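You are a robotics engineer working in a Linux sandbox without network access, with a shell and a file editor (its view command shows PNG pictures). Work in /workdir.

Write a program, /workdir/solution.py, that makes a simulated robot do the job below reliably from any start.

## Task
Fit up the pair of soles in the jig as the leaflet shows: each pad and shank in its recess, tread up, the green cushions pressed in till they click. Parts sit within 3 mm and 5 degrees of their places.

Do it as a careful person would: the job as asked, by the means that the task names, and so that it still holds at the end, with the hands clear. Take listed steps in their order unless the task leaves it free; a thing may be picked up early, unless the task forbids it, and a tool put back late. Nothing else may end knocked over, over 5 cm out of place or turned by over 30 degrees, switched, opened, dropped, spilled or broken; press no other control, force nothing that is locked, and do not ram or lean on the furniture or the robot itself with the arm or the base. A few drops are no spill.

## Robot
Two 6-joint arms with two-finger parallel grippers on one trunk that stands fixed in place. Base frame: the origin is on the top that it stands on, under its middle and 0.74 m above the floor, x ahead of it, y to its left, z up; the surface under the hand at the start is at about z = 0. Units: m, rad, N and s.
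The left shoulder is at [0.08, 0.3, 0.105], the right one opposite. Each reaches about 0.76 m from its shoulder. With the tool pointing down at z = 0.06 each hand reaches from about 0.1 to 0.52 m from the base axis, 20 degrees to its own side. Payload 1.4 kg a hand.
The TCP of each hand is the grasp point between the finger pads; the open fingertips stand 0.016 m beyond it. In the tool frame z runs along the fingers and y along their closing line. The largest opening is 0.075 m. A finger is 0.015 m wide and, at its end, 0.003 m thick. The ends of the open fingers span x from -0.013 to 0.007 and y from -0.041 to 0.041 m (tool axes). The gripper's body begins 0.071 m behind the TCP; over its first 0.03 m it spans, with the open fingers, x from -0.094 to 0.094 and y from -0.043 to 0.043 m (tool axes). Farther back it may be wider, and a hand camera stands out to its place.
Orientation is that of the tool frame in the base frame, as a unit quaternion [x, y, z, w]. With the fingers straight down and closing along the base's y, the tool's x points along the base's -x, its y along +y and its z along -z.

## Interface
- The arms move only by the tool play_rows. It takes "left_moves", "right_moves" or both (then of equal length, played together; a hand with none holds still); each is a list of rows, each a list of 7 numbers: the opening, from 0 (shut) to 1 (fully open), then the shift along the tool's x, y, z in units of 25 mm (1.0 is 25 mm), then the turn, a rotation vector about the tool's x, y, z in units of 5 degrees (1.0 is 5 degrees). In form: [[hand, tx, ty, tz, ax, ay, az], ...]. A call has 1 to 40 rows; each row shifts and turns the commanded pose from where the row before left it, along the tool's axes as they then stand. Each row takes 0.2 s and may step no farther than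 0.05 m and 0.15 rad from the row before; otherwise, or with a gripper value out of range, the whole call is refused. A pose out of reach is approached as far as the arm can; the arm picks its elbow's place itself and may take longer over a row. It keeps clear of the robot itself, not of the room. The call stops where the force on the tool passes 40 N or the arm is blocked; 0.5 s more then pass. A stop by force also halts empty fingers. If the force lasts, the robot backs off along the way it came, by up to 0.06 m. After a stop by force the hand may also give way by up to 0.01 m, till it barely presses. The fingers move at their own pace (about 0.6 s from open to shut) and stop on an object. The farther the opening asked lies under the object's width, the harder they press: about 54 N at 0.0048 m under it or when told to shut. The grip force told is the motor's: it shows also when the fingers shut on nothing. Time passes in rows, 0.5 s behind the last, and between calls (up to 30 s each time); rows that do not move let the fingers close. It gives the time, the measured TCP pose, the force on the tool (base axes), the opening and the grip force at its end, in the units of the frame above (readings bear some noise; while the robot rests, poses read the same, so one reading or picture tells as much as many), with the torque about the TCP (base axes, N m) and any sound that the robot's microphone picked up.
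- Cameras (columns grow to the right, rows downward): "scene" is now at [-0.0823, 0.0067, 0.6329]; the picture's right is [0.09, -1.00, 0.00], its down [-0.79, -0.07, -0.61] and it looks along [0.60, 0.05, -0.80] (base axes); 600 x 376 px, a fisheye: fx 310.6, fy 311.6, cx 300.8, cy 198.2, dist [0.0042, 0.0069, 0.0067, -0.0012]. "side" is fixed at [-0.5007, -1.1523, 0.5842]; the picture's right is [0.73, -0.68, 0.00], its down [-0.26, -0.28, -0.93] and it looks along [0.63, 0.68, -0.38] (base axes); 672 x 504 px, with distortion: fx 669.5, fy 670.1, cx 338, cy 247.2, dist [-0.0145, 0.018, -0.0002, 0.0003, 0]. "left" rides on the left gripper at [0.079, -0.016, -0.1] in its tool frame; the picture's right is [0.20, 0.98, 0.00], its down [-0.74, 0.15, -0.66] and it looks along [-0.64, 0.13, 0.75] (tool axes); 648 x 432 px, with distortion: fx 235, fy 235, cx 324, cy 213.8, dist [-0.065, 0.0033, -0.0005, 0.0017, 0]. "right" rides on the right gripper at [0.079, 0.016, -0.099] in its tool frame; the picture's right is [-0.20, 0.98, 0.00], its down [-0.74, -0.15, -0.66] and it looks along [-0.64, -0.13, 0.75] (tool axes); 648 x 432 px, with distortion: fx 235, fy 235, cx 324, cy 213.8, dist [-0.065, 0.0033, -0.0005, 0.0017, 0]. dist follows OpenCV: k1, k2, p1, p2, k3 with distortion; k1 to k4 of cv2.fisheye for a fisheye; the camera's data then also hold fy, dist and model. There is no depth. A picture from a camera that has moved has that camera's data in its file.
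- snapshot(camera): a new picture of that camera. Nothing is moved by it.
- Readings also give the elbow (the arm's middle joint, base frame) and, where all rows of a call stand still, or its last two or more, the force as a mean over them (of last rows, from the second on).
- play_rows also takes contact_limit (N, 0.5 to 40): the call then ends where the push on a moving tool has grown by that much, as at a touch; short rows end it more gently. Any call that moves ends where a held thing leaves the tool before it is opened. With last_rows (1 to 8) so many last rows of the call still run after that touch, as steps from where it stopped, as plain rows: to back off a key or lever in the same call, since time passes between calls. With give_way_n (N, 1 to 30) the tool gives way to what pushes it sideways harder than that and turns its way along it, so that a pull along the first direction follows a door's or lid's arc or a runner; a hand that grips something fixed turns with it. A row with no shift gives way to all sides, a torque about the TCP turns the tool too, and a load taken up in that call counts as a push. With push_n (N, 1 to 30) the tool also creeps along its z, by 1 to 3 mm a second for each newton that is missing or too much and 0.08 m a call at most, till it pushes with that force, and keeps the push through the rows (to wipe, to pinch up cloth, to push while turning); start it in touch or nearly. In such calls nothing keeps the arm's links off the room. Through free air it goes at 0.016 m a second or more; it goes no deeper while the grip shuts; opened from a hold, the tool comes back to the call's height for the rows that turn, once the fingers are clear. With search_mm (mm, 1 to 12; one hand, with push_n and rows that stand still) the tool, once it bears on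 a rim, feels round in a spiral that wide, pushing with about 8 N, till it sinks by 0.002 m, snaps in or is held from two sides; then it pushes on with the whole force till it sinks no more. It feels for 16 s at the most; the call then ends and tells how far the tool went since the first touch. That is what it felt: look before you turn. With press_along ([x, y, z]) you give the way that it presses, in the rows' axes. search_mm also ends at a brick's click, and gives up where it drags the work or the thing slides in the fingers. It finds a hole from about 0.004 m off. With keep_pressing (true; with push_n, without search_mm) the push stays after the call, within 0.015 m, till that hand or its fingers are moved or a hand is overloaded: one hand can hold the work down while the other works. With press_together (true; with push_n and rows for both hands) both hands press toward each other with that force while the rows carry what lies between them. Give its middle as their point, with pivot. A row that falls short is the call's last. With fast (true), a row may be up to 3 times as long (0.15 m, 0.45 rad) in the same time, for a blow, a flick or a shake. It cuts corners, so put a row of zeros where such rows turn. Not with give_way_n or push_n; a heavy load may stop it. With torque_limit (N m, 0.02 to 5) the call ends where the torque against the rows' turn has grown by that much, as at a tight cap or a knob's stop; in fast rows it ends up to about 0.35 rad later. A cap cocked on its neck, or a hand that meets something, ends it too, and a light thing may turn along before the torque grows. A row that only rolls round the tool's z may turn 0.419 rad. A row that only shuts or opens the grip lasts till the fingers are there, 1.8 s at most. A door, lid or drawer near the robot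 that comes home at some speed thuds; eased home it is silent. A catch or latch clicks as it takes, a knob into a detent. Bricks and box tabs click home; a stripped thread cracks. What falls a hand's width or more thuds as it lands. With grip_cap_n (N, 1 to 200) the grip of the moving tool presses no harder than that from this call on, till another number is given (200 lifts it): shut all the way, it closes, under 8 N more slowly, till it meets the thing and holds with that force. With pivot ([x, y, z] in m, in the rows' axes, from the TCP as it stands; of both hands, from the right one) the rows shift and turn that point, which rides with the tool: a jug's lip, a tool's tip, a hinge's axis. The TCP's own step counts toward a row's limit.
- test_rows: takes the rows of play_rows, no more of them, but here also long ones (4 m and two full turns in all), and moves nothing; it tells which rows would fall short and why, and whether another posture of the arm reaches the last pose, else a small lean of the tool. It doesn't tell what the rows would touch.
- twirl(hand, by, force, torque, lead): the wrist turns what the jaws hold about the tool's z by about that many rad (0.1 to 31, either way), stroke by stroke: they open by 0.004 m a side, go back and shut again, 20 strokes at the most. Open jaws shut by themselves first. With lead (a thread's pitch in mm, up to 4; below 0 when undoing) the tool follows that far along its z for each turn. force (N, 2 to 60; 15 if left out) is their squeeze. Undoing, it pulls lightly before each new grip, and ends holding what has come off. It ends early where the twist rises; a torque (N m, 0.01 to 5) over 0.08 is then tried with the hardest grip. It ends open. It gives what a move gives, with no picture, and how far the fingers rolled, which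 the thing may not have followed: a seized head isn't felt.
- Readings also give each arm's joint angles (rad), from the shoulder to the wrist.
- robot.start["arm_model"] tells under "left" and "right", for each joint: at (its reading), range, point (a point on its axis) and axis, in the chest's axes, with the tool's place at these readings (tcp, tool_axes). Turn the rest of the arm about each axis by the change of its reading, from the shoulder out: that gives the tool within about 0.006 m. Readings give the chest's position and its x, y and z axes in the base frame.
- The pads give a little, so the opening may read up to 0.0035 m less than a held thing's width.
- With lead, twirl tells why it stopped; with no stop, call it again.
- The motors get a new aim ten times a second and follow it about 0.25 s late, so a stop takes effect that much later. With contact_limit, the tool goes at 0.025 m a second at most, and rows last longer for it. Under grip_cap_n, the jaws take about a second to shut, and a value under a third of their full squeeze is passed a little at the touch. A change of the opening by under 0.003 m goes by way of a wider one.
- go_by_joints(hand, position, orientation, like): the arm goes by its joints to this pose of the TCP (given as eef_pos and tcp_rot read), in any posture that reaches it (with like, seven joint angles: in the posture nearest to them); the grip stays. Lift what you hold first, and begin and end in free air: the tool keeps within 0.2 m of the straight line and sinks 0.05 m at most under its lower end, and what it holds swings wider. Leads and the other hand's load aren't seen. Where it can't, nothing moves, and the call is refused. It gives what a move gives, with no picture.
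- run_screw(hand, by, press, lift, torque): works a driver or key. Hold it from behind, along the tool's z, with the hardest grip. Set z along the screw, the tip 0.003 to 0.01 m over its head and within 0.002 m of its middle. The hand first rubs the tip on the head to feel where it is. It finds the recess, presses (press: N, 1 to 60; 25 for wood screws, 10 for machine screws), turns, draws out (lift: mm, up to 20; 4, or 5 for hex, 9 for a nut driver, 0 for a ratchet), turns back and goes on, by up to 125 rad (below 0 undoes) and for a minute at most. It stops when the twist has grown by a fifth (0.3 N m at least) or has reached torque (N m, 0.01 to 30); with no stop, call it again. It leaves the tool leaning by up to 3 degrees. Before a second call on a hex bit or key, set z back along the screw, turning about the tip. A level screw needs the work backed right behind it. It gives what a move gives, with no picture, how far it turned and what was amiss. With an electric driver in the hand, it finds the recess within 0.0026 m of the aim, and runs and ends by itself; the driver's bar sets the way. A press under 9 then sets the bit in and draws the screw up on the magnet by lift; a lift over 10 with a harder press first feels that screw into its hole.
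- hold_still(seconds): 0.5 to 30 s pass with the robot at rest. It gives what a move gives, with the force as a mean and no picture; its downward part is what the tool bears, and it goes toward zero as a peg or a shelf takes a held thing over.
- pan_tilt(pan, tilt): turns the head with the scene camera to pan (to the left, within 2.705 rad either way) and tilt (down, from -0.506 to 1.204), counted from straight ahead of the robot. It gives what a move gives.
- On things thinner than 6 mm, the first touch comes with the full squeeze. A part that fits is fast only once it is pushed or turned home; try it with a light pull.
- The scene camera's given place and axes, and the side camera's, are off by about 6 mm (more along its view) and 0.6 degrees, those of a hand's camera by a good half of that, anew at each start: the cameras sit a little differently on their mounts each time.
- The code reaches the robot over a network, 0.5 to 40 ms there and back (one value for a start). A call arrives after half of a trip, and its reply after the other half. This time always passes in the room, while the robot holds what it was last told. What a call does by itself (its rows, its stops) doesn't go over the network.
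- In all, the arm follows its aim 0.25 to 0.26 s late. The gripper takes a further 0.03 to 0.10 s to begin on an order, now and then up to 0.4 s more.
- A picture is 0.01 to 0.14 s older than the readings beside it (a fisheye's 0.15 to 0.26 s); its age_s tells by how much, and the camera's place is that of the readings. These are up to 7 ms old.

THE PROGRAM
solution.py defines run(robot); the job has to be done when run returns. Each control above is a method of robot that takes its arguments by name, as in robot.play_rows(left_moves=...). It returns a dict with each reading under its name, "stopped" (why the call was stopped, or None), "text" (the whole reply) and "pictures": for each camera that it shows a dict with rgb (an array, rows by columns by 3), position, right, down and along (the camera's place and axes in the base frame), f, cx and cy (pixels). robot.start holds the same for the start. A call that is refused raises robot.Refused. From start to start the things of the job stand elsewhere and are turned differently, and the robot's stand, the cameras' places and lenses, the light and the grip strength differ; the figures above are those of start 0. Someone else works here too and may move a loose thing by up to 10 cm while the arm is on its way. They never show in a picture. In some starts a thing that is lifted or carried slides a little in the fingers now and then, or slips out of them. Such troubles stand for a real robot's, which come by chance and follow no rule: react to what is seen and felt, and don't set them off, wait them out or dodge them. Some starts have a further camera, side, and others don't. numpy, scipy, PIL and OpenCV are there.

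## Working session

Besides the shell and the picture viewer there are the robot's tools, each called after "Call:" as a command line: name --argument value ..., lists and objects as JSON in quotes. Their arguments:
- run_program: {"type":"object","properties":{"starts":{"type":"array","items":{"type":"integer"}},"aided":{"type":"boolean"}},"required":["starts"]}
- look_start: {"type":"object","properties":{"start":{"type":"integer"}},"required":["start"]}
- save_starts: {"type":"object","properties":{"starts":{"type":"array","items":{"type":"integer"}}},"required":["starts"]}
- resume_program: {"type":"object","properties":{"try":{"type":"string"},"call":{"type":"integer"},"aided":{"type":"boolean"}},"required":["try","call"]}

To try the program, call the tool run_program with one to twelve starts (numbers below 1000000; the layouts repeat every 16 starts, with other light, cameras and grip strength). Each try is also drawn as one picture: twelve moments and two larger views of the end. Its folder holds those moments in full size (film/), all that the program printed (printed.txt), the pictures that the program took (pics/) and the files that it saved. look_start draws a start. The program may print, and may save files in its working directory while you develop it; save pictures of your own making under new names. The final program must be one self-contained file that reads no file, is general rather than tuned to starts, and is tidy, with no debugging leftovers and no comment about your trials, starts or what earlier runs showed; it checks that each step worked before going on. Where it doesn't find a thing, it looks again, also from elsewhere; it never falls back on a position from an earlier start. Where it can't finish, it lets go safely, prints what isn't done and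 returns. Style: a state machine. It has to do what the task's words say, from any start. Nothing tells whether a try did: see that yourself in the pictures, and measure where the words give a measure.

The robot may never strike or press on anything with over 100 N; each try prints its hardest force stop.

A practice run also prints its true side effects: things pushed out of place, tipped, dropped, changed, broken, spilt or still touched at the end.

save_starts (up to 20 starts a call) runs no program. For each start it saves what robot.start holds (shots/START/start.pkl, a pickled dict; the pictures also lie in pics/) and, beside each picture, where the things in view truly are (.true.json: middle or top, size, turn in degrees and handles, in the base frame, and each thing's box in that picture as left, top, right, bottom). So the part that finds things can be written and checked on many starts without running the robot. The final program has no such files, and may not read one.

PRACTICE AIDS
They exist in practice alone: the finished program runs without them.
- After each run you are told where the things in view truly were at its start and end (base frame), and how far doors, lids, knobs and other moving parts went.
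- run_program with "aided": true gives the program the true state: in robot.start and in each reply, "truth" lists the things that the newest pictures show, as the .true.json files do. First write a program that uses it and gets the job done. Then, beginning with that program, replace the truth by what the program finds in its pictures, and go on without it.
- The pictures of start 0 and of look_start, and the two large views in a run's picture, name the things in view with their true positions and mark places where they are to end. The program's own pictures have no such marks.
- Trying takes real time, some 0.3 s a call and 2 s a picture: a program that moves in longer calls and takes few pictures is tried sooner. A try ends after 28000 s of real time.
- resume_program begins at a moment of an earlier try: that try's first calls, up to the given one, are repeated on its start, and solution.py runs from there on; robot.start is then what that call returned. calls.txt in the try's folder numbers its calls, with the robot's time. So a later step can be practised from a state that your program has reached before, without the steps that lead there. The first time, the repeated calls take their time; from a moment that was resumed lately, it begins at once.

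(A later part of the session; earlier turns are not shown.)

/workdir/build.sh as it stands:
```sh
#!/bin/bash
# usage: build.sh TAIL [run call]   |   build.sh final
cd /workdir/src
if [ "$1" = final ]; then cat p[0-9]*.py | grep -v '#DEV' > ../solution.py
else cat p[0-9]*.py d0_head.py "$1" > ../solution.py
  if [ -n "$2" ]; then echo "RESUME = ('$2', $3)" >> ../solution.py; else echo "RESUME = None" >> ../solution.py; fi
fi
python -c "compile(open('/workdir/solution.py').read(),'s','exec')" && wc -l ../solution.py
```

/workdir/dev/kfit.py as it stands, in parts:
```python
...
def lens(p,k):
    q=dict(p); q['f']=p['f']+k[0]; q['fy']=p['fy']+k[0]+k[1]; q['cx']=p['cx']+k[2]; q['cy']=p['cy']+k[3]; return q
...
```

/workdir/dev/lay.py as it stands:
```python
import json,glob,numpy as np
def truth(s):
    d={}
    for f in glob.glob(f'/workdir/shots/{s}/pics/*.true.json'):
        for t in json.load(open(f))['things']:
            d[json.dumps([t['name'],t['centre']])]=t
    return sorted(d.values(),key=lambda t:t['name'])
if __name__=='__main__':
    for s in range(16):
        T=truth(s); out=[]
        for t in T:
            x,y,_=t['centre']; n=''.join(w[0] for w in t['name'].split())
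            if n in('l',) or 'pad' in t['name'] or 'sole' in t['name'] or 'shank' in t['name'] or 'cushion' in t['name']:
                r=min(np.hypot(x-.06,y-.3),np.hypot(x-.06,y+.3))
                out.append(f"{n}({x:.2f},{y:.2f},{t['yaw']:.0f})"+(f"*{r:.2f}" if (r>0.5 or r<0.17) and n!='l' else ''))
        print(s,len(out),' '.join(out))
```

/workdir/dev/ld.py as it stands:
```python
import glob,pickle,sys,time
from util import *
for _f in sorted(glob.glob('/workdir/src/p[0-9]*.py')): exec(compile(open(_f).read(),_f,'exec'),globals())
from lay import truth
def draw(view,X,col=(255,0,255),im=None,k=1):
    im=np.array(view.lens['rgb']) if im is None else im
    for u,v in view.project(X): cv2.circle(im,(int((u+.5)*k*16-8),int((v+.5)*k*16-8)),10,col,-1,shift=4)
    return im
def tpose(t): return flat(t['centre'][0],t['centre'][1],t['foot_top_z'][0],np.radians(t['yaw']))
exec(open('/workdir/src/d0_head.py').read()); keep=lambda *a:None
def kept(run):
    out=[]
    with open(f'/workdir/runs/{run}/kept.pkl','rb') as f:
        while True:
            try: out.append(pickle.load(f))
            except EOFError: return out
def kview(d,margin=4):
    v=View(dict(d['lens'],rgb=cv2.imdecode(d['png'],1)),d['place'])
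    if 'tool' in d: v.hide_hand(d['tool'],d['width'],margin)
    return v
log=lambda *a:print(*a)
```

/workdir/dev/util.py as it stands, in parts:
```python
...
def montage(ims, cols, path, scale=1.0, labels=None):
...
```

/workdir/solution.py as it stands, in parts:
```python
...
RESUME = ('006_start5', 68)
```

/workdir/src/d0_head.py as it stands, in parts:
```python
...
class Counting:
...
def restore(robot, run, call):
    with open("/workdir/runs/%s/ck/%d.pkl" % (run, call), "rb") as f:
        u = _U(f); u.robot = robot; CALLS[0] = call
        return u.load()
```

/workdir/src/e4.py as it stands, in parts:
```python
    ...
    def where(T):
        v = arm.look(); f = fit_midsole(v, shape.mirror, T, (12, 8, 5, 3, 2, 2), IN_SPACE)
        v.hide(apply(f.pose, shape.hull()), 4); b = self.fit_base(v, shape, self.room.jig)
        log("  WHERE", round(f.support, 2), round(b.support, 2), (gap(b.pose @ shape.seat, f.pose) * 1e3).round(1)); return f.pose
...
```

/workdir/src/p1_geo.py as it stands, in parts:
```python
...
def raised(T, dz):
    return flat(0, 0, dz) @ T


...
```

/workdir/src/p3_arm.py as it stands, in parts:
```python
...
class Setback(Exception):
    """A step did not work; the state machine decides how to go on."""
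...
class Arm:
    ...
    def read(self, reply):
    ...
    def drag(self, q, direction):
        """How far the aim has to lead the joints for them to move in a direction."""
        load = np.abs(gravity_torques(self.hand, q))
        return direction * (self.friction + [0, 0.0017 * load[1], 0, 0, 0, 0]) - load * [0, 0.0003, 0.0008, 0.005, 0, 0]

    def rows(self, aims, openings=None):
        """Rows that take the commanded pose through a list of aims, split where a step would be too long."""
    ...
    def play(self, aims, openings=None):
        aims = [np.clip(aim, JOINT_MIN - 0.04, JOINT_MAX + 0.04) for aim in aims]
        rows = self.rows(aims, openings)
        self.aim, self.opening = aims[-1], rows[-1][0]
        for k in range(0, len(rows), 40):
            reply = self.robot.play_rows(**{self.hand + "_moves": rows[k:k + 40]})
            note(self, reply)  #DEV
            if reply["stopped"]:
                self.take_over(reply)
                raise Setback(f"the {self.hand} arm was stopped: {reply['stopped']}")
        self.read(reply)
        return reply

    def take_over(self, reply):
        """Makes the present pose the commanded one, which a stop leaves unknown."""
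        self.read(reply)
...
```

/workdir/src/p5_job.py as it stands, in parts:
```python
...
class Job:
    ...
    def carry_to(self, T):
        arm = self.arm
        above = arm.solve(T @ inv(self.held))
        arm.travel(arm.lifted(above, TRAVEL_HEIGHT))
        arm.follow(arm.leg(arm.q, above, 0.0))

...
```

```bash
cd /workdir; grep -v "pic \|settle\|base\|MISS" runs/015*/log.txt | cut -c1-200
```

```text
[   0.0] CK 68 plan left midsole
[   0.0] plan left midsole ('right', np.float64(0.0), True, array([ 0.3705, -0.1258]))
[   0.0] CK 68 pick left midsole
[ 184.1]    refit midsole 0.94 0.71 [-0.2  1.8 -0.   0.   0.  -2. ]
[ 191.0]    width 57.8 of 56.8 [ 0.3  1.1 -0.3 -4.4  3.8 -3.6]
[ 191.0]    gripped 0.95 0.39 [-1.   0.1 -0.   0.   0.  10.4]
[ 192.7] CK 80 place left midsole
[ 197.4]    held 0.95 0.39 [-0.  -0.   0.  -0.  -0.   0.2]
[ 212.4] AFTER 0.97 0.65 [ 0.9  0.4 -0.5  0.9 -2.2  2.3]
[ 212.4] CK 91 next left midsole
[ 212.4] CK 91 find right midsole
[ 226.1]    refit midsole 0.97 0.71 [-0.4  0.  -0.   0.  -0.   5.7]
[ 226.1] CK 95 plan right midsole
[ 226.1] plan right midsole ('left', np.float64(0.0), True, array([ 0.3698, -0.0148]))
[ 226.1] CK 95 pick right midsole
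[ 230.0]    refit midsole 0.96 0.72 [ 0.4  0.1 -0.  -0.   0.  -0.9]
[ 233.1]    width 57.2 of 56.8 [-1.2 -0.7 -0.   2.  -0.9 -5.3]
[ 233.1]    gripped 0.89 0.4 [ 0.6 -0.1 -0.   0.   0.   2.2]
[ 234.8] CK 102 place right midsole
[ 239.8]    held 0.88 0.4 [-0.  -0.   0.   0.   0.  -0.6]
[ 254.5] AFTER 0.96 0.67 [ 0.6  0.9  0.   2.9 -1.1 -7.8]
[ 254.5] CK 113 next right midsole
[ 254.5] CK 113 find shank
[ 266.0]    found left shank 0.42 0.64 [ 0.3573 -0.1723 -0.    ] 80.4
[ 266.0] SETBACK no shank where it was seen
[ 266.0] CK 117 find shank
[ 267.4]    found left shank 0.44 0.61 [ 0.3743 -0.1732  0.    ] -81.2
[ 267.4] SETBACK no shank where it was seen
[ 267.4] CK 119 find shank
[ 268.8]    found left shank 0.41 0.67 [ 0.3647 -0.1736 -0.    ] 81.0
[ 268.8] SETBACK no shank where it was seen
[ 268.8] CK 121 next shank
[ 268.8] CK 121 find shank
[ 278.7]    found left shank 0.67 1.0 [0.2836 0.2669 0.    ] 79.5
[ 278.7]    found right inner pad 0.96 0.96 [0.3646 0.2424 0.    ] 8.9
[ 278.7] CK 125 plan left shank
[ 278.7] plan right shank ('left', np.float64(0.0), True, array([ 0.3577, -0.009 ]))
[ 278.7] CK 125 pick right shank
[ 285.7]    refit shank 0.61 1.0 [ 1.5 -2.1  0.   0.   0.  35.1]
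[ 285.7]    found left shank 0.61 1.0 [0.2859 0.2678 0.    ] 81.8
[ 289.1]    width 46.6 of 48.0 [  0.   -1.3  -0.1   0.2   4.9 -11. ]
[ 289.1]    gripped 0.56 0.67 [ 0.8 -4.2 -0.  -0.   0.  35.2]
[ 290.8] CK 132 place left shank
[ 300.1]    held 0.42 0.69 [ -0.5   2.4   0.   -0.   -0.  -37.3]
[ 305.0]    held 0.0 0.67 [-0.  0.  0.  0.  0.  0.]
[ 305.0] PECK left shank [-0.3 -0.3  5.8 -3.   2.9 -0.7] [ 2.1  1.1  3.8  5.8 -7.8  3.6] [ 2.1  1.1  3.8  5.8 -7.8  3.6] [6.8, -7.8, 3.3]
[ 309.9]    held 0.0 0.67 [-0. -0.  0. -0.  0. -0.]
[ 309.9] PECK left shank [ 0.2  0.1  7.6 -6.5 -2.2 -1.3] [ 0.   2.4  3.8 11.5  1.2  4.7] [ 0.   2.4  3.8 11.5  1.2  4.7] [5.7, -6.5, 3.7]
[ 314.8]    held 0.0 0.67 [ 0. -0.  0.  0.  0.  0.]
[ 314.8] PECK left shank [-0.8 -0.2  4.  -3.1  7.5 -0. ] [ 0.9  0.8  3.8  3.9 -5.1 -7.1] [ 0.9  0.8  3.8  3.9 -5.1 -7.1] [6.6, -7.2, 2.4]
[ 319.7]    held 0.0 0.67 [-0.  0.  0. -0.  0. -0.]
[ 319.7] PECK left shank [-0.5 -0.3  7.3  3.   0.7 -0.7] [ 1.6 -0.5  3.4 -0.6 -6.   6.4] [ 1.6 -0.5  3.4 -0.6 -6.   6.4] [0.5, -2.3, 6.2]
[ 324.7]    held 0.0 0.67 [-0. -0.  0. -0. -0.  0.]
[ 324.7] PECK left shank [ -0.5  -0.6   4.3 -10.6   2.5  -1.5] [-0.4  0.3  3.7  3.8  3.7  5.7] [-0.4  0.3  3.7  3.8  3.7  5.7] [6.6, -7.7, 3.5]
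[ 327.4]    held 0.0 0.67 [-0.  0.  0. -0.  0. -0.]
[ 327.4] PECK left shank [ 0.5  0.3  5.2  2.  -1.5 -2.5] [ 0.4 -0.3  3.1 -1.3  0.6  3.8] [ 0.4 -0.3  3.1 -1.3  0.6  3.8] [-2.7, 1.4, 4.7]
[ 330.9]    held 0.0 0.67 [ 0. -0.  0.  0. -0. -0.]
[ 330.9] PECK left shank [-0.6  0.2  5.4  2.8  4.7  1.9] [  2.2   1.3   4.    5.5 -10.3  -4.1] [  2.2   1.3   4.    5.5 -10.3  -4.1] [4.8, -7.3, 2.1]
[ 335.8]    held 0.0 0.67 [-0. -0.  0. -0. -0.  0.]
[ 335.8] PECK left shank [ 1.   0.7  7.1  4.3 -4.6  6.6] [-0.2  1.4  3.4  2.6  5.3 -1.7] [-0.2  1.4  3.4  2.6  5.3 -1.7] [-0.3, -0.2, 6.1]
[ 338.4] AFTER 0.0 0.97 [ 0.4  0.2 -0.4 -0.1 -0.1  0.8]
[ 338.4] CK 182 next left shank
[ 338.4] CK 182 find cushion
[ 343.1]    found left cushion 0.9 1.0 [0.2912 0.3941 0.    ] 15.3
[ 343.1] CK 184 plan left cushion
[ 343.1] plan right cushion ('left', np.float64(0.0), True, array([ 0.3106, -0.013 ]))
[ 343.1] CK 184 pick right cushion
[ 347.4]    refit cushion 0.89 1.0 [   1.4    0.6    0.    -0.     0.  -444.3]
[ 347.4] CK 187 plan right cushion
[ 347.4] plan right cushion ('left', np.float64(0.0), True, array([ 0.3106, -0.013 ]))
[ 347.4] CK 187 pick right cushion
[ 352.5]    refit cushion 0.89 1.0 [  -0.1   -0.1   -0.    -0.     0.  -164.9]
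[ 352.5] CK 191 plan right cushion
[ 352.5] plan right cushion ('left', np.float64(0.0), True, array([ 0.3106, -0.013 ]))
[ 352.5] CK 191 pick right cushion
[ 356.8]    refit cushion 0.91 1.0 [   0.4   -0.2    0.    -0.     0.  -167.8]
[ 356.8] CK 195 plan right cushion
[ 356.8] plan right cushion ('left', np.float64(0.0), True, array([ 0.3106, -0.013 ]))
[ 356.8] CK 195 pick right cushion
[ 361.5]    refit cushion 0.88 1.0 [ -0.    0.1  -0.   -0.    0.  -18.3]
[ 364.9]    width 28.3 of 30.0 [-0.9  0.7  0.3 -6.2 -3.  -0.5]
[ 364.9]    gripped 0.98 0.6 [ -0.5   0.4   0.    0.   -0.  336.5]
[ 366.6] CK 204 place right cushion
[ 373.4]    held 0.88 0.6 [   0.2    0.2    0.    -0.     0.  -709.2]
[ 379.3]    held 0.94 0.62 [-0.  -0.1 -0.  -0.  -0.  10.1]
[ 379.3] PECK right cushion [ 0.4 -0.1  6.4 -1.5  0.1 -1.9] [0.5 1.5 0.7 2.6 4.7 4.5] [-0.3  1.4  1.7  2.3  4.8 11.4] [1.2, -1.3, 5.8]
[ 382.4] AFTER 0.95 1.0 [ -0.1   1.3   0.6  -1.    0.4 599.4]
[ 382.4] CK 217 next right cushion
[ 382.4] CK 217 find left cushion
[ 392.3]    refit cushion 0.93 1.0 [ 0.3  0.9 -0.   0.   0.   7.2]
[ 392.3]    found right outer pad 0.88 0.8 [ 0.4068 -0.4223  0.    ] -92.8
[ 392.3] CK 221 plan left cushion
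[ 392.3] plan left cushion ('right', np.float64(0.0), True, array([ 0.3108, -0.1305]))
[ 392.3] CK 221 pick left cushion
[ 396.8]    refit cushion 0.89 1.0 [ 1.1  0.9 -0.   0.  -0.  38.5]
[ 399.4]    width 28.4 of 30.0 [ 0.8 -0.7  1.8  4.9  4.1 -7.9]
[ 399.4]    gripped 0.62 0.6 [ -0.3  -0.9  -0.    0.    0.  264.3]
[ 401.1] CK 228 place left cushion
[ 409.3]    held 0.94 0.58 [   0.9   -0.     0.    -0.     0.  -205.5]
[ 413.7]    held 0.97 0.58 [  -0.1    0.2   -0.    -0.    -0.  -531.9]
[ 413.7] PECK left cushion [ 0.6  0.7  5.6  5.5 -6.3 -3.7] [-0.1 -0.7  2.3 -3.4  3.1 10.4] [   0.4    0.     2.6   -4.2    1.8 -522. ] [0.3, 1.3, 5.8]
[ 419.2]    held 0.96 0.6 [   0.2    0.1    0.     0.    -0.  -231.4]
[ 419.2] PECK left cushion [-0.1  1.5  6.5  7.3  1.6  4. ] [-0.8 -0.3  2.5  2.9  5.2 -0.8] [  -0.1    0.2    2.8    2.     5.5 -228.7] [1.3, -1.7, 6.3]
[ 424.3]    held 0.9 0.58 [  -0.2   -0.3    0.     0.    -0.  -183.5]
[ 424.3] PECK left cushion [-0.4  0.3  5.8  0.1  4.   0.5] [ 1.1  0.8  2.9  5.8 -6.1 -1.8] [   0.5    0.5    2.9    6.2   -5.5 -187.4] [3.2, 0.4, 8.8]
[ 428.6]    held 0.89 0.58 [  0.1  -0.3  -0.   -0.    0.  542.9]
[ 428.6] PECK left cushion [ 0.5  0.5  5.8  3.  -1.6 -4.4] [-0.9  0.5  2.6  0.9  6.9  7.1] [ -0.4   0.3   2.6   2.8   6.4 549.1] [1.7, 0.5, 7.6]
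[ 434.3]    held 0.94 0.58 [ -0.    0.4  -0.    0.    0.  -11.4]
[ 434.3] PECK left cushion [-0.5  1.7  6.6  7.6  8.1  2.3] [ 0.4  1.7  2.9  5.5 -1.6 -0.5] [  0.1   1.6   2.8   5.6  -1.5 -14.6] [3.2, -0.1, 8.4]
[ 439.3]    held 0.9 0.58 [  0.    0.1   0.    0.    0.  838.5]
[ 439.3] PECK left cushion [-1.3  0.3  7.7  4.7 13.3  6.1] [ 0.5  0.8  2.6  3.6 -0.9 -0.9] [  0.2   0.7   2.7   2.8  -2.  837. ] [3.1, 0.2, 7.7]
[ 445.4]    held 0.98 0.58 [ 0.1 -0.5 -0.   0.   0.  90.9]
[ 445.4] PECK left cushion [-0.9 -0.3  5.6 -0.7 13.4 -7.8] [1.1 0.7 2.9 6.3 0.1 5.3] [ 1.4  0.2  2.6  5.3 -0.3 92.6] [1.7, -0.9, 7.9]
[ 449.6]    held 0.96 0.58 [   0.1    0.2    0.    -0.    -0.  -428.7]
[ 449.6] PECK left cushion [-0.4 -0.2  6.7  3.2  7.5  8.7] [ 0.7 -0.   2.4  3.9  1.8  6.3] [   1.2   -0.2    2.7    2.7    2.5 -418.5] [0.6, -1.5, 8.7]
[ 452.5] AFTER 0.88 1.0 [   1.7    0.6    0.2   -3.1   -0.6 -332.3]
[ 452.5] CK 280 next left cushion
[ 452.5] CK 280 find toe pad
[ 463.8]    found right toe pad 0.94 1.0 [ 0.1699  0.246  -0.    ] -112.5
[ 463.8] CK 284 plan right toe pad
[ 463.8] plan right toe pad ('left', np.float64(-20.0), True, array([ 0.4733, -0.0172]))
[ 463.8] CK 284 pick right toe pad
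[ 470.0] !! None ["left hand out of reach, approached as far as the arm can: row 24 (row 24: the arm would meet the robot's body; short by 0.004 m and 0.017 rad)"]
[ 471.4]    refit toe pad 0.87 1.0 [-0.5  0.4  0.   0.  -0.   4.1]
[ 479.2]    width 33.0 of 34.1 [ 2.4  0.5 -0.4 11.9 18.4  4.9]
[ 479.2]    gripped 0.78 0.63 [  0.3  -0.4  -0.   -0.   -0.  -14. ]
[ 480.8] CK 297 place right toe pad
[ 487.8] !! None ['left hand out of reach, approached as far as the arm can: row 25 (row 25: joint 4 at its end (1 is at the shoulder); short by 0.006 m and 0.0 rad)']
[ 489.3]    held 0.79 0.63 [-0.2  0.   0.   0.   0.  -8. ]
[ 494.2]    held 0.79 0.63 [ 0.1  0.1  0.   0.  -0.   2.6]
[ 494.2] PECK right toe pad [-6.1  7.4 10.1  5.  -0.  17.4] [-7.3  4.7  3.8 -9.5  6.4 16.6] [-6.1  5.3  4.4 -9.9  6.4 16.5] [9.5, -6.0, 4.1]
[ 499.3]    held 0.79 0.63 [-0.   0.   0.  -0.  -0.   0.4]
[ 499.3] PECK right toe pad [-5.4  5.3 10.  -3.5 -0.1 13.7] [-7.1  4.3  4.  -5.   6.3 14.8] [-7.1  4.7  4.2 -5.3  6.4 16.1] [9.8, -6.5, 2.8]
[ 504.4]    held 0.79 0.63 [-0.1 -0.1  0.   0.  -0.  -5.8]
[ 504.4] PECK right toe pad [ -2.9  10.3  19.5  27.3 -18.1  15.8] [-6.1  5.8  9.8  1.7  0.3 15.8] [-6.4  5.2  9.   1.   0.6 10.8] [6.4, -4.1, 1.5]
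[ 509.3]    held 0.79 0.64 [ 0.1  0.2  0.  -0.   0.   5.5]
[ 509.3] PECK right toe pad [-5.5  6.  15.8  8.5 -7.1 17.3] [-6.7  4.6  4.5 -4.1  4.5  2.6] [-6.6  5.2  4.2 -4.4  5.1  5.6] [7.5, -4.5, 2.1]
[ 514.2]    held 0.79 0.64 [ 0.  -0.   0.   0.  -0.  -0.7]
[ 514.2] PECK right toe pad [-7.1  5.1  8.6 -2.1  4.9 16.1] [-7.1  4.5  3.1 -8.3  7.2 15.6] [-7.   4.4  4.2 -8.2  7.1 15.6] [9.8, -6.4, 1.8]
[ 519.0]    held 0.79 0.64 [-0.  -0.   0.   0.  -0.   0.1]
[ 519.0] PECK right toe pad [-6.8  4.6  9.  -2.8  3.  15.6] [-6.7  4.2  5.4 -7.5  4.5 15.2] [-7.   4.1  4.3 -8.   5.2 16.5] [9.8, -6.5, 3.8]
[ 523.9]    held 0.8 0.64 [-0.1 -0.  -0.   0.  -0.  -4.3]
[ 523.9] PECK right toe pad [-5.8  4.7 13.5 -0.3 -4.1 15.6] [-8.   6.   4.1  0.8 11.9  0.8] [-8.   5.9  4.2  0.7 12.2 -5.6] [9.3, -6.9, 2.7]
[ 528.9]    held 0.78 0.64 [ 0.1  0.1  0.   0.  -0.   3.1]
[ 528.9] PECK right toe pad [-5.1  5.7 11.3  1.3 -5.5 14.2] [-7.5  4.6  4.3 -7.2  9.1 16. ] [-7.5  4.7  4.3 -7.2  9.4 20.3] [10.1, -6.1, 3.9]
[ 530.0] SETBACK a pose is out of the left arm's reach
[ 530.0] CK 350 find right toe pad
[ 536.0]    refit toe pad 0.45 1.0 [-0.1 -0.8  0.  -0.  -0.  -4.5]
[ 536.0] SETBACK no toe pad where it was seen
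[ 536.0] CK 353 find right toe pad
[ 537.8]    refit toe pad 0.47 1.0 [-0.2 -0.8  0.  -0.  -0.  -4.7]
[ 537.8] SETBACK no toe pad where it was seen
[ 537.8] CK 355 next right toe pad
[ 537.8] CK 355 find toe pad
[ 546.4]    found left toe pad 0.88 1.0 [ 0.4327 -0.5182  0.    ] -22.9
[ 546.4] CK 358 plan left toe pad
[ 546.4] plan left toe pad ('right', np.float64(0.0), False, array([ 0.44, -0.3 ]))
[ 546.4] CK 358 pick left toe pad
[ 552.7]    refit toe pad 0.91 1.0 [ 1.7 -1.   0.   0.  -0.  -1.4]
[ 556.4]    width 32.7 of 34.1 [-2.9 -0.2 -1.9  4.1 -6.9  5.5]
[ 556.4]    gripped 0.92 0.68 [-0.5 -0.1 -0.  -0.   0.  -1. ]
[ 558.1] CK 366 set_down left toe pad
[ 569.4] CK 372 find left toe pad
[ 575.5]    refit toe pad 0.96 1.0 [-1.   1.9  0.   0.  -0.   8.2]
[ 575.5] CK 375 plan left toe pad
[ 575.5] plan left toe pad ('right', np.float64(0.0), True, array([ 0.4734, -0.1261]))
[ 575.5] CK 375 pick left toe pad
[ 581.5]    refit toe pad 0.88 1.0 [  0.8  -1.9   0.   -0.   -0.  -12.9]
[ 588.9]    width 33.0 of 34.1 [-0.9  0.4 -0.2 -0.8 -5.1 -9.3]
[ 588.9]    gripped 0.75 0.62 [-0.3 -0.7 -0.   0.   0.  16.2]
[ 590.6] CK 388 place left toe pad
[ 600.1]    held 0.83 0.62 [-0.3 -0.   0.  -0.   0.   3.7]
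[ 605.1]    held 0.82 0.6 [ 0.7  0.5 -0.   0.  -0.   8.7]
[ 605.1] PECK left toe pad [-0.3  1.   5.7  6.8  2.9  2.7] [-1.5 -0.5  2.3  4.  10.4 -7.1] [-0.5 -0.4  2.3  4.1 10.1  0.9] [9.5, 3.9, 4.4]
[ 608.5]    held 0.73 0.62 [-1.2 -0.3 -0.  -0.   0.  12.7]
[ 608.5] PECK left toe pad [-0.6 -0.4  5.   4.   8.1  1.9] [ 1.1  0.1  0.9  8.2 -3.1 -4.8] [-0.2 -0.5  0.8  8.1 -3.3  6.4] [9.7, 4.5, 3.4]
[ 611.2] AFTER 0.78 0.84 [-0.2 -0.1 -0.2 -0.7 -0.1 -8.7]
[ 611.2] CK 405 next left toe pad
[ 611.2] CK 405 find right inner pad
[ 621.8]    refit inner pad 0.96 1.0 [ 0.   0.3 -0.   0.  -0.  -0.1]
[ 621.8]    found left outer pad 0.89 1.0 [0.4393 0.2726 0.    ] 62.8
[ 621.8] CK 409 plan right inner pad
[ 621.8] plan right inner pad ('left', np.float64(-20.0), True, array([ 0.428 , -0.0394]))
[ 621.8] CK 409 pick right inner pad
[ 626.6]    refit inner pad 0.89 1.0 [ 1.3 -0.5  0.   0.   0.   0.2]
[ 634.2]    width 43.2 of 44.8 [ -4.5   2.8  -0.4  -3.3  -4.9 -17.6]
[ 634.2]    gripped 0.86 0.72 [-0.5  2.3 -0.  -0.   0.  -0.3]
[ 635.9] CK 422 place right inner pad
[ 642.7]    held 0.65 0.72 [0.1 0.4 0.  0.  0.  6.3]
[ 647.6]    held 0.64 0.72 [ 0.3  0.1 -0.  -0.  -0.  -9.1]
[ 647.6] PECK right inner pad [-8.2  7.5  6.7 -3.7  3.5 19.5] [-8.1  7.6  4.7 -3.5  3.3 19.6] [-7.6  7.7  4.7 -3.9  3.3 10.6] [7.7, -5.6, 2.6]
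[ 652.5]    held 0.65 0.72 [ 0.  -0.1  0.  -0.   0.  -1. ]
[ 652.5] PECK right inner pad [-7.6  5.9  5.5 -3.9  9.4 16.5] [-6.8  5.2  4.2 -5.3  3.4 17. ] [-6.8  5.1  4.4 -5.3  3.5 15.1] [6.9, -5.6, 2.6]
[ 657.5]    held 0.68 0.72 [-0.1 -0.  -0.   0.  -0.   3.3]
[ 657.5] PECK right inner pad [-5.   7.2 12.1  4.  -4.5 15.2] [-7.   6.8  7.7  2.8  5.1 17.1] [-7.1  7.2  7.9  3.3  5.2 20.4] [5.9, -3.8, 2.0]
[ 662.8]    held 0.65 0.72 [ 0.1  0.  -0.  -0.  -0.  -3.4]
[ 662.8] PECK right inner pad [ -6.8   5.1   5.6 -10.6   6.9  15.9] [-6.4  5.6  4.2 -6.1  3.  15.9] [-6.4  5.1  4.4 -6.2  3.2 13.3] [7.7, -7.1, 4.2]
[ 667.6]    held 0.65 0.72 [ 0.   0.   0.   0.   0.  -0.1]
[ 667.6] PECK right inner pad [-6.   7.2 10.8  4.3  1.5 17.8] [-6.3  4.9  4.9 -6.   1.8 15.8] [-6.3  5.   4.4 -6.5  1.9 16.2] [7.2, -6.7, 3.7]
[ 672.6]    held 0.67 0.72 [-0.1 -0.1  0.   0.   0.   2.6]
[ 672.6] PECK right inner pad [-6.1  6.9 12.1  3.3  0.8 18. ] [-6.1  6.4  9.2  0.4  0.9 17.4] [-5.9  6.3  9.2  0.2  1.1 19.9] [5.4, -4.2, 2.0]
[ 677.4]    held 0.68 0.72 [-0.   0.1  0.  -0.  -0.   1.5]
[ 677.4] PECK right inner pad [-5.7  5.6  9.1 -2.2 -0.4 13.8] [-6.7  7.   8.8  4.5  5.  16.5] [-6.9  7.2  8.5  4.3  5.2 17.1] [6.0, -5.3, 2.6]
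[ 682.3]    held 0.65 0.72 [ 0.1  0.   0.  -0.  -0.  -3. ]
[ 682.3] PECK right inner pad [-6.2  5.9  5.4 -9.8  9.5 14.9] [-6.6  5.6  4.  -7.4  7.4 14.9] [-6.6  5.8  4.4 -6.5  7.5 12.7] [7.4, -7.3, 3.4]
[ 685.1] AFTER 0.0 1.0 [ 2.2 -1.8  0.4 -1.8  1.5 -6.9]
[ 685.1] CK 477 next right inner pad
[ 685.1] CK 477 find inner pad
[ 694.4] SETBACK no inner pad where it was seen
[ 694.4] CK 480 find inner pad
[ 697.2] SETBACK no inner pad where it was seen
[ 697.2] CK 482 find inner pad
[ 700.4] SETBACK no inner pad where it was seen
[ 700.4] CK 484 next inner pad
[ 700.4] CK 484 find right outer pad
[ 705.7]    refit outer pad 0.97 1.0 [ 0.9  0.3 -0.   0.  -0.   1.2]
[ 705.7]    found left inner pad 0.96 0.61 [ 0.5303 -0.4223 -0.    ] 44.5
[ 705.7] CK 486 plan right outer pad
[ 705.7] plan right outer pad ('right', np.float64(-10.0), True, array([0.4169, 0.0088]))
[ 705.7] CK 486 pick right outer pad
[ 710.8]    refit outer pad 0.85 1.0 [-0.3  0.9 -0.   0.   0.   3.3]
[ 716.1]    width 32.5 of 33.6 [ 1.3  2.4  0.9 -7.3  8.4  4.5]
[ 716.1]    gripped 0.75 0.57 [ -2.2   0.7  -0.   -0.    0.  -11.9]
[ 717.8] CK 496 place right outer pad
[ 724.1]    held 0.74 0.56 [ 0.  -0.5  0.  -0.  -0.  -8.2]
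[ 728.5]    held 0.7 0.56 [ 0.1  0.2  0.   0.  -0.   0.2]
[ 728.5] PECK right outer pad [ 0.2 -0.3  5.9 -3.7  5.2  0.9] [ 0.   1.7  2.5 15.1  4.5 -4.3] [-0.1  2.1  2.3 14.9  4.5 -4.3] [9.3, 6.9, 4.8]
[ 733.4]    held 0.69 0.57 [-0.2  0.3  0.  -0.   0.   7.5]
[ 733.4] PECK right outer pad [ 0.8 -0.8  2.8 -4.8 -4.7  2.9] [ 0.1  1.4  2.2 12.3  2.5 -3.6] [-0.2  1.2  2.5 12.2  2.4  5.9] [8.0, 6.6, 3.1]
[ 738.5]    held 0.68 0.55 [-0.   0.8  0.   0.  -0.  -7.9]
[ 738.5] PECK right outer pad [-1.   0.3  6.1  1.2  1.9 -8.8] [ 0.2 -0.5  2.3  5.   4.1  7.4] [ 0.2  0.4  2.5  4.8  4.1 -1.2] [7.4, 7.7, 4.6]
[ 743.3]    held 0.68 0.55 [ 0.1  0.   0.  -0.  -0.   1. ]
[ 743.3] PECK right outer pad [ 0.9 -0.1  5.3  1.5 -3.5  2.1] [-0.5  0.2  2.9  8.3  7.  -0.9] [ 0.2  0.5  2.4  8.2  7.2 -0.8] [8.4, 6.1, 3.2]
[ 746.8]    held 0.67 0.55 [ 0.1 -0.4  0.  -0.   0.  13.9]
[ 746.8] PECK right outer pad [-0.3 -0.1  4.6  5.3  2.7  2.3] [-0.3 -0.6  2.7  2.4  7.7 -2.7] [-0.6 -1.2  2.9  2.   7.6 11.9] [6.6, 6.8, 3.0]
[ 751.8]    held 0.7 0.57 [-0.4 -0.2  0.  -0.   0.  -9.2]
[ 751.8] PECK right outer pad [ 0.6  0.8  5.9  7.6 -4.4 -1. ] [ 2.4 -2.2  3.2  1.3 -1.5  9.2] [ 2.2 -2.1  3.2  1.  -1.4 -2.1] [6.8, 6.8, 3.6]
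[ 757.0]    held 0.7 0.57 [-0.  -0.   0.   0.   0.  -0.7]
[ 757.0] PECK right outer pad [ 0.1 -0.7  4.9 -6.9 -0.4  2.9] [ 2.4 -1.4  3.2  2.1 -4.9 -5.8] [ 2.1 -1.8  3.3  1.9 -4.8 -4.7] [7.7, 5.8, 4.1]
[ 762.1]    held 0.69 0.55 [ 0.   0.6 -0.  -0.  -0.  -7.3]
[ 762.1] PECK right outer pad [-0.6 -0.   6.5  0.5  1.3  1.9] [  0.9  -0.1   2.3   6.7  -1.8 -10.2] [  0.4   0.5   2.3   6.2  -1.9 -15.4] [6.9, 6.9, 2.8]
[ 764.9] AFTER 0.68 1.0 [ 0.3  2.2 -0.4 -1.7  0.6  6.9]
[ 764.9] CK 548 next right outer pad
[ 764.9] CK 548 find left outer pad
[ 776.3]    refit outer pad 0.95 1.0 [ 0.2 -0.4  0.  -0.   0.  -0.9]
[ 776.3] CK 552 plan left outer pad
[ 776.3] plan left outer pad ('left', np.float64(0.0), False, array([0.3, 0.1]))
[ 776.3] CK 552 pick left outer pad
[ 782.8]    refit outer pad 0.93 0.96 [ 0.2 -0.8  0.   0.  -0.   1.7]
[ 790.1]    width 32.2 of 33.6 [ -3.3   3.3  -4.   -3.8 -10.   -5.5]
[ 790.1]    gripped 0.87 0.62 [ 3.1 -0.2  0.  -0.  -0.   9.3]
[ 791.8] CK 565 set_down left outer pad
[ 801.1] CK 571 find left outer pad
[ 804.1]    refit outer pad 0.97 1.0 [0.5 1.5 0.  0.  0.  1.6]
[ 804.1] CK 574 plan left outer pad
[ 804.1] plan left outer pad ('right', np.float64(0.0), True, array([ 0.4171, -0.1521]))
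[ 804.1] CK 574 pick left outer pad
[ 818.3]    refit outer pad 0.84 1.0 [ 1.   0.2 -0.  -0.   0.   4.1]
[ 821.4]    width 32.5 of 33.6 [ -1.   -0.4   0.3   4.8  -7.7 -11.8]
[ 821.4]    gripped 0.67 0.53 [ 0.2  0.5  0.   0.  -0.  16.8]
[ 823.1] CK 583 place left outer pad
[ 831.8]    held 0.74 0.54 [ -0.2  -0.1   0.    0.   -0.  -16.3]
[ 836.8]    held 0.59 0.55 [-0.7  0.8 -0.  -0.  -0.  44.9]
[ 836.8] PECK left outer pad [-0.1 -1.   6.7  3.4  8.9  0.3] [ 0.5  0.1  1.9  2.7 -2.7 -7.4] [ 0.2  0.5  2.2  2.3 -3.  34.4] [6.3, 1.5, 9.9]
[ 841.7]    held 0.63 0.52 [  0.8  -0.3  -0.   -0.    0.  -36.1]
[ 841.7] PECK left outer pad [ 0.3 -1.9  3.4 -3.9 -1.1  1.8] [-0.3 -0.9  3.  -0.8  2.1 -4.1] [  0.4  -0.8   3.2  -1.    1.9 -36.8] [6.6, 2.3, 9.7]
[ 846.9]    held 0.6 0.57 [ 0.1  0.  -0.  -0.   0.  20.5]
[ 846.9] PECK left outer pad [-0.6  0.3  6.3  1.6  1.  -3.9] [-1.5 -0.   2.8  0.3  7.3  8.3] [-1.1 -0.1  2.7  0.1  7.1 29.5] [4.0, -0.3, 7.3]
[ 851.9]    held 0.62 0.55 [  0.2   0.1   0.    0.   -0.  -19.3]
[ 851.9] PECK left outer pad [ 0.5  1.1  6.7  8.1 -4.3 -3.4] [-0.3 -0.6  2.   0.9  8.3  4.6] [ -0.5  -0.2   2.9   0.7   8.3 -15.4] [5.6, 1.6, 9.3]
[ 856.1]    held 0.6 0.56 [-0.1 -0.   0.   0.  -0.   7.8]
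[ 856.1] PECK left outer pad [-0.2 -0.1  4.7  2.9  1.5 -6.3] [-1.5  0.4  3.4  2.8  8.5 11.2] [-1.1  0.1  2.7  2.7  8.3 18.7] [5.6, 0.8, 10.0]
[ 860.4]    held 0.6 0.56 [-0.2  0.2 -0.   0.   0.  -8.4]
[ 860.4] PECK left outer pad [-0.2  0.2  6.   1.3  2.7  3.2] [ 1.   0.2  1.8  3.  -2.8 -2.5] [  0.    0.2   2.5   3.   -2.9 -10.6] [6.3, 2.0, 9.8]
[ 865.4]    held 0.6 0.56 [-0.   0.2 -0.  -0.  -0.  12.4]
[ 865.4] PECK left outer pad [-0.  -0.2  5.9  2.4  0.4  0.5] [-0.7  1.3  2.1  6.5  7.6  6.1] [-0.4  1.6  1.3  6.1  7.3 17.8] [4.1, 2.4, 8.1]
[ 868.8] AFTER 0.66 0.91 [-0.5  2.  -0.4 -2.4 -1.5 31.9]
```

```bash
cd /workdir; grep -n "pic\|shank" runs/015*/log.txt | sed -n 1,200p | awk '/pic/{p=$0} /found|refit|CK/{print p " | " $0}' | cut -c1-120 | sed -n 1,22p
```

```text
3:[   0.0] CK 68 pick left midsole | 3:[   0.0] CK 68 pick left midsole
28:[ 226.1] CK 95 pick right midsole | 28:[ 226.1] CK 95 pick right midsole
40:[ 254.5]    pic 8 place | 43:[ 254.5] CK 113 find shank
44:[ 266.0]    pic 9 find | 45:[ 266.0]    found left shank 0.42 0.64 [ 0.3573 -0.1723 -0.    ] 80.4
44:[ 266.0]    pic 9 find | 46:[ 266.0] SETBACK no shank where it was seen
44:[ 266.0]    pic 9 find | 47:[ 266.0] CK 117 find shank
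48:[ 267.4]    pic 10 find | 49:[ 267.4]    found left shank 0.44 0.61 [ 0.3743 -0.1732  0.    ] -81.2
48:[ 267.4]    pic 10 find | 50:[ 267.4] SETBACK no shank where it was seen
48:[ 267.4]    pic 10 find | 51:[ 267.4] CK 119 find shank
52:[ 268.8]    pic 11 find | 53:[ 268.8]    found left shank 0.41 0.67 [ 0.3647 -0.1736 -0.    ] 81.0
52:[ 268.8]    pic 11 find | 54:[ 268.8] SETBACK no shank where it was seen
52:[ 268.8]    pic 11 find | 55:[ 268.8] CK 121 next shank
52:[ 268.8]    pic 11 find | 56:[ 268.8] CK 121 find shank
57:[ 278.7]    pic 12 find | 58:[ 278.7]    found left shank 0.67 1.0 [0.2836 0.2669 0.    ] 79.5
57:[ 278.7]    pic 12 find | 60:[ 278.7] CK 125 plan left shank
62:[ 278.7] CK 125 pick right shank | 62:[ 278.7] CK 125 pick right shank
63:[ 285.7]    pic 13 pick | 64:[ 285.7]    refit shank 0.61 1.0 [ 1.5 -2.1  0.   0.   0.  35.1]
63:[ 285.7]    pic 13 pick | 65:[ 285.7]    found left shank 0.61 1.0 [0.2859 0.2678 0.    ] 81.8
68:[ 289.1]    pic 14 pick | 70:[ 290.8] CK 132 place left shank
79:[ 305.0]    pic 16 place | 83:[ 305.0] PECK left shank [-0.3 -0.3  5.8 -3.   2.9 -0.7] [ 2.1  1.1  3.8  5.8 -7.8  3.6
88:[ 309.9]    pic 17 place | 92:[ 309.9] PECK left shank [ 0.2  0.1  7.6 -6.5 -2.2 -1.3] [ 0.   2.4  3.8 11.5  1.2  4.7
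97:[ 314.8]    pic 18 place | 101:[ 314.8] PECK left shank [-0.8 -0.2  4.  -3.1  7.5 -0. ] [ 0.9  0.8  3.8  3.9 -5.1 -7.
```

View /workdir/runs/015_start5/film.png

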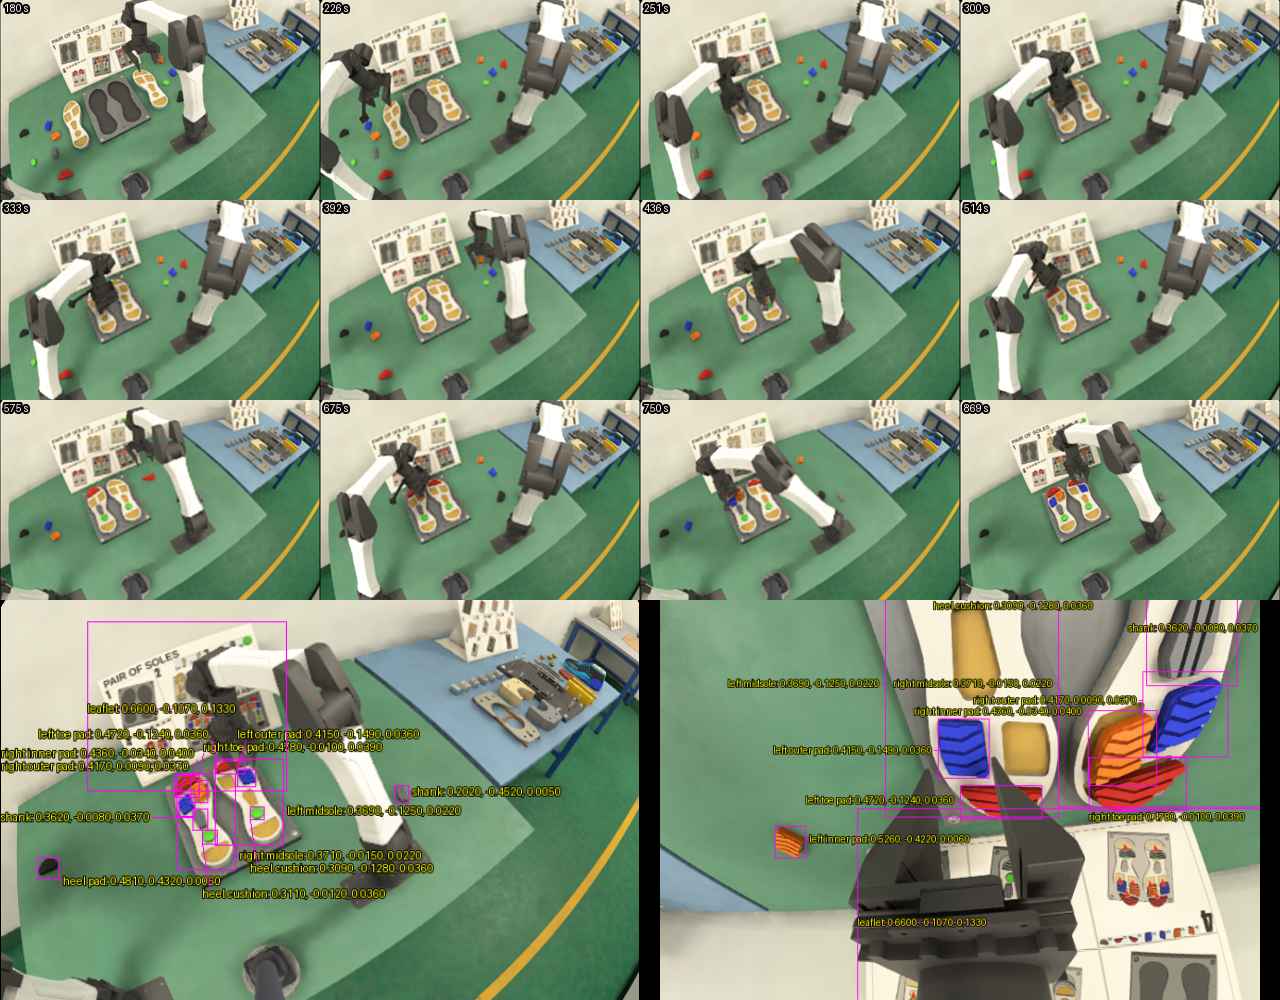

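```bash
cd /workdir/dev; cat > z2.py <<'EOF'
from ld import *
K=kept('015_start5')
def crop(k,c=(300,170),h=110): 
    im=kview(K[k]).lens['rgb']; return im[max(0,c[1]-h):c[1]+h,c[0]-h-20:c[0]+h+20]
idx=[12,13,14,15,16,24,31,33,34]
montage([crop(k) for k in idx],3,'/workdir/v/a.png',2.0,labels=idx)
EOF
python z2.py
```

```text
(no output)
```

View /workdir/v/a.png

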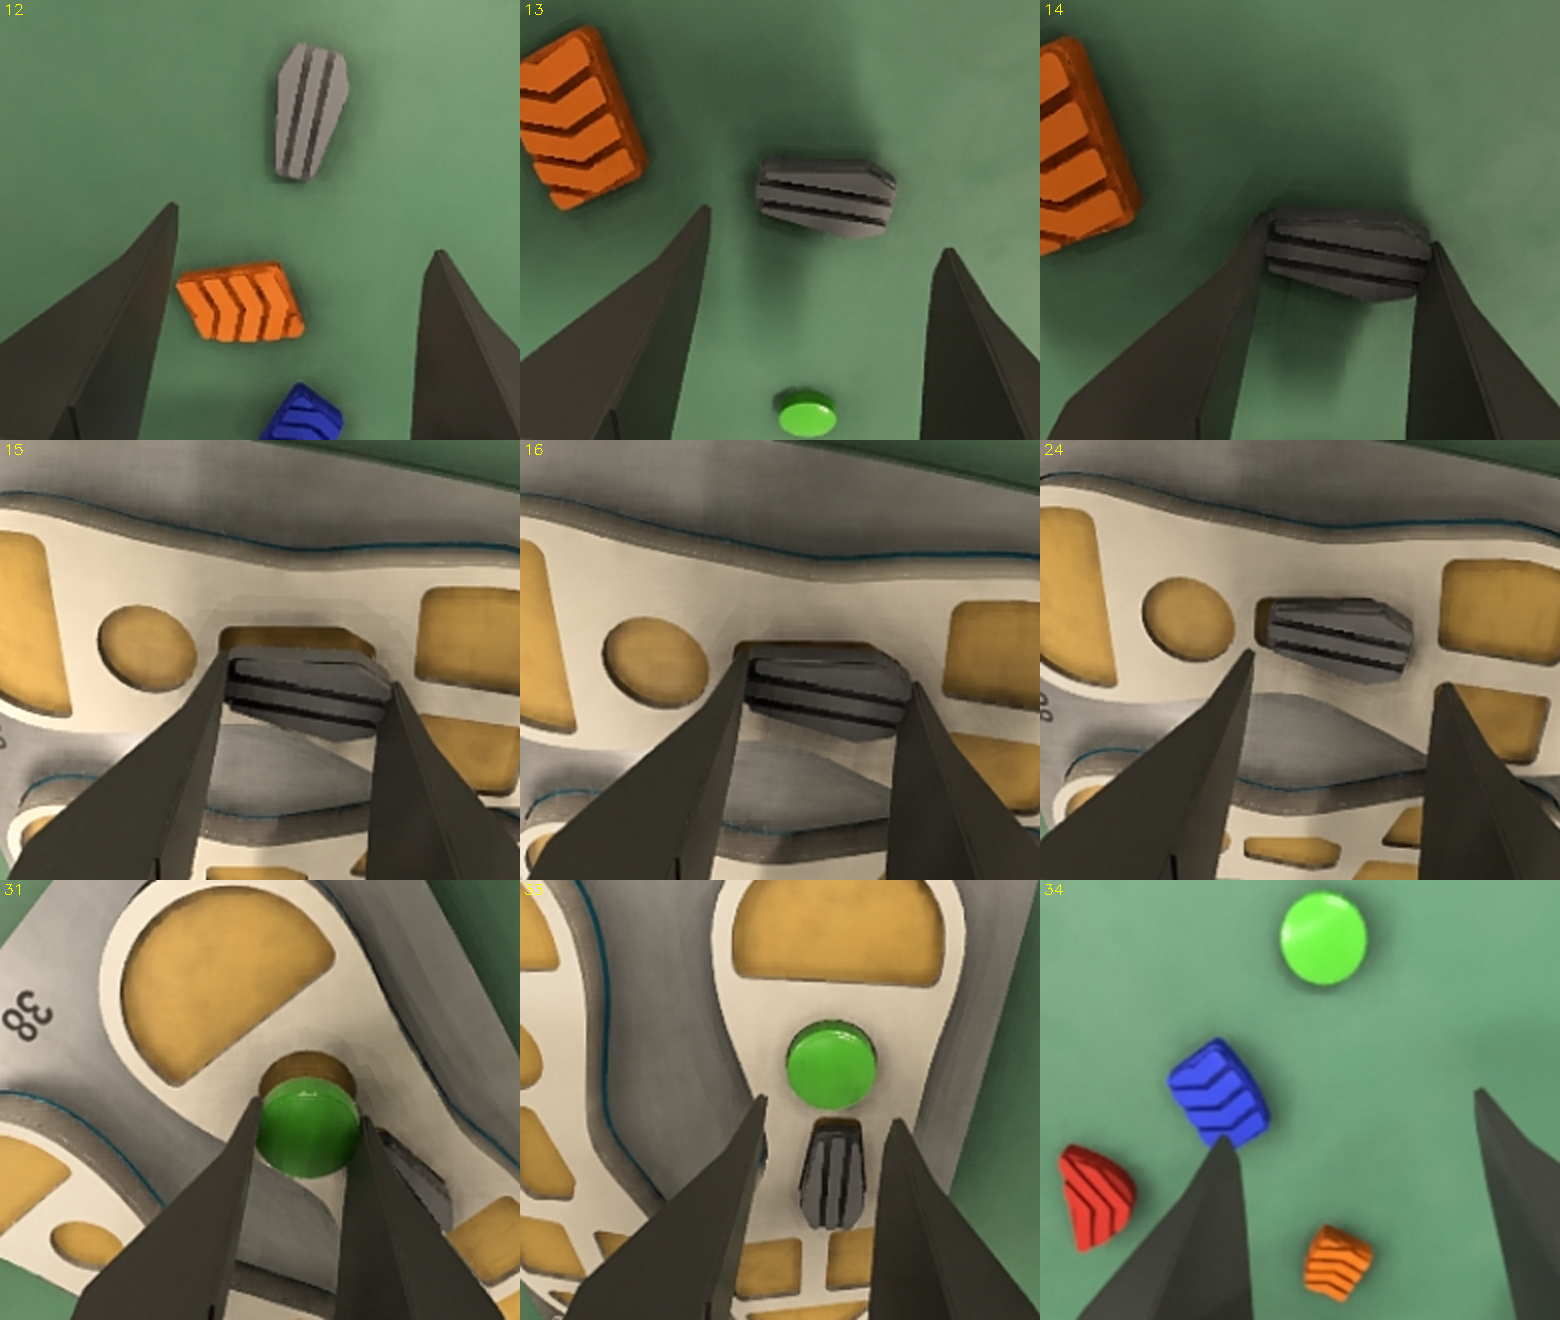

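```bash
cd /workdir; python - <<'EOF'
p='/workdir/src/p3_arm.py'
s=open(p).read()
s=s.replace('''        rows = self.rows(aims, openings)
        self.aim, self.opening''','''        rows = self.rows(aims, openings)
        before = (self.hand, TAG[0], self.u, self.aim, aims[-4:], len(aims))  #DEV
        self.aim, self.opening''')
s=s.replace('''        self.read(reply)
        return reply

    def take_over''','''        self.read(reply)
        record(before + (self.u, reply[self.hand + "_ft_force"]))  #DEV
        return reply

    def take_over''')
s=s.replace('''            if reply["stopped"]:
                self.take_over(reply)
                raise Setback(f"the {self.hand} arm was stopped: {reply['stopped']}")
''','''            if reply["stopped"]:
                self.take_over(reply)
                raise Setback(f"the {self.hand} arm was stopped: {reply['stopped']}")
        if "out of reach" in reply["text"]:
            self.take_over(reply)
            return reply
''')
open(p,'w').write(s)
EOF
cat >> src/d0_head.py <<'EOF'
def record(x):
    with open("moves.pkl", "ab") as f: pickle.dump(x, f)
EOF
cat > src/e5.py <<'EOF'
def run(robot):
    robot = Counting(robot)
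    self, state = restore(robot, *RESUME)
    arm = self.arm
    self.carry_to(raised(self.target, 0.035))
    u0 = arm.u.copy(); rng = np.random.default_rng(1)
    for k in range(220):
        q = arm.q
        j = k // 4 % 6 if k < 168 else None
        way = np.where(np.abs(arm.u - u0) > 0.015, -np.sign(arm.u - u0), rng.choice([-1, 1], 6))
        if j is not None: way = way * np.eye(6)[j]
        s = rng.uniform(-0.003, 0.012, 6) * np.array([0.6, 1, 1, 1.3, 1.3, 1.3])
        aim = arm.u + arm.drag(q, way) + way * s
        TAG[0] = "single" if j is not None else "all"
        arm.play([aim] if k % 2 else [arm.aim + (aim - arm.aim) * f for f in (0.7, 0.85, 1)])
EOF
./build.sh e5.py 015_start5 132
```

```text
1480 ../solution.py
```

Call:
resume_program --try "015_start5" --call 132

```text
start 5: the program ran to its end; ended at 513 s after 223 calls; force stops 0; side effects: shank right is still touched; picture: runs/016_start5/film.png
truly, at the start (base frame, m): right midsole middle [0.37, 0.124, 0.012], turned -88.0 degrees; heel pad middle [0.25, -0.371, 0.006], turned -45.0 degrees; shank middle [0.286, 0.268, 0.005], turned 80.0 degrees; right outer pad middle [0.404, -0.423, 0.006], turned -93.0 degrees; right inner pad middle [0.367, 0.243, 0.006], turned 9.0 degrees; right toe pad middle [0.172, 0.248, 0.006], turned -113.0 degrees; left midsole middle [0.37, -0.264, 0.012], turned -92.0 degrees; heel pad middle [0.481, 0.432, 0.006], turned 84.0 degrees; shank middle [0.202, -0.452, 0.005], turned 75.0 degrees; left outer pad middle [0.442, 0.272, 0.006], turned 62.0 degrees; left inner pad middle [0.526, -0.422, 0.006], turned 44.0 degrees; left toe pad middle [0.429, -0.519, 0.006], turned -23.0 degrees; heel cushion middle [0.294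, 0.395, 0.005], turned 78.0 degrees; heel cushion middle [0.361, -0.353, 0.005], turned -47.0 degrees; leaflet middle [0.66, -0.107, 0.133], turned -91.0 degrees
truly, at the end (base frame, m): right midsole middle [0.37, -0.014, 0.022], turned -90.0 degrees; heel pad middle [0.25, -0.371, 0.006], turned -45.0 degrees; shank middle [0.406, -0.072, 0.051], turned -93.0 degrees; right outer pad middle [0.404, -0.423, 0.006], turned -93.0 degrees; right inner pad middle [0.367, 0.243, 0.006], turned 9.0 degrees; right toe pad middle [0.172, 0.248, 0.006], turned -113.0 degrees; left midsole middle [0.37, -0.127, 0.022], turned -90.0 degrees; heel pad middle [0.481, 0.432, 0.006], turned 84.0 degrees; shank middle [0.202, -0.452, 0.005], turned 75.0 degrees; left outer pad middle [0.442, 0.272, 0.006], turned 62.0 degrees; left inner pad middle [0.526, -0.422, 0.006], turned 44.0 degrees; left toe pad middle [0.429, -0.519, 0.006], turned -23.0 degrees; heel cushion middle [0.294, 0.395, 0.005], turned 78.0 degrees; heel cushion middle [0.361, -0.353, 0.005], turned -47.0 degrees; leaflet middle [0.66, -0.107, 0.133], turned -91.0 degrees
```

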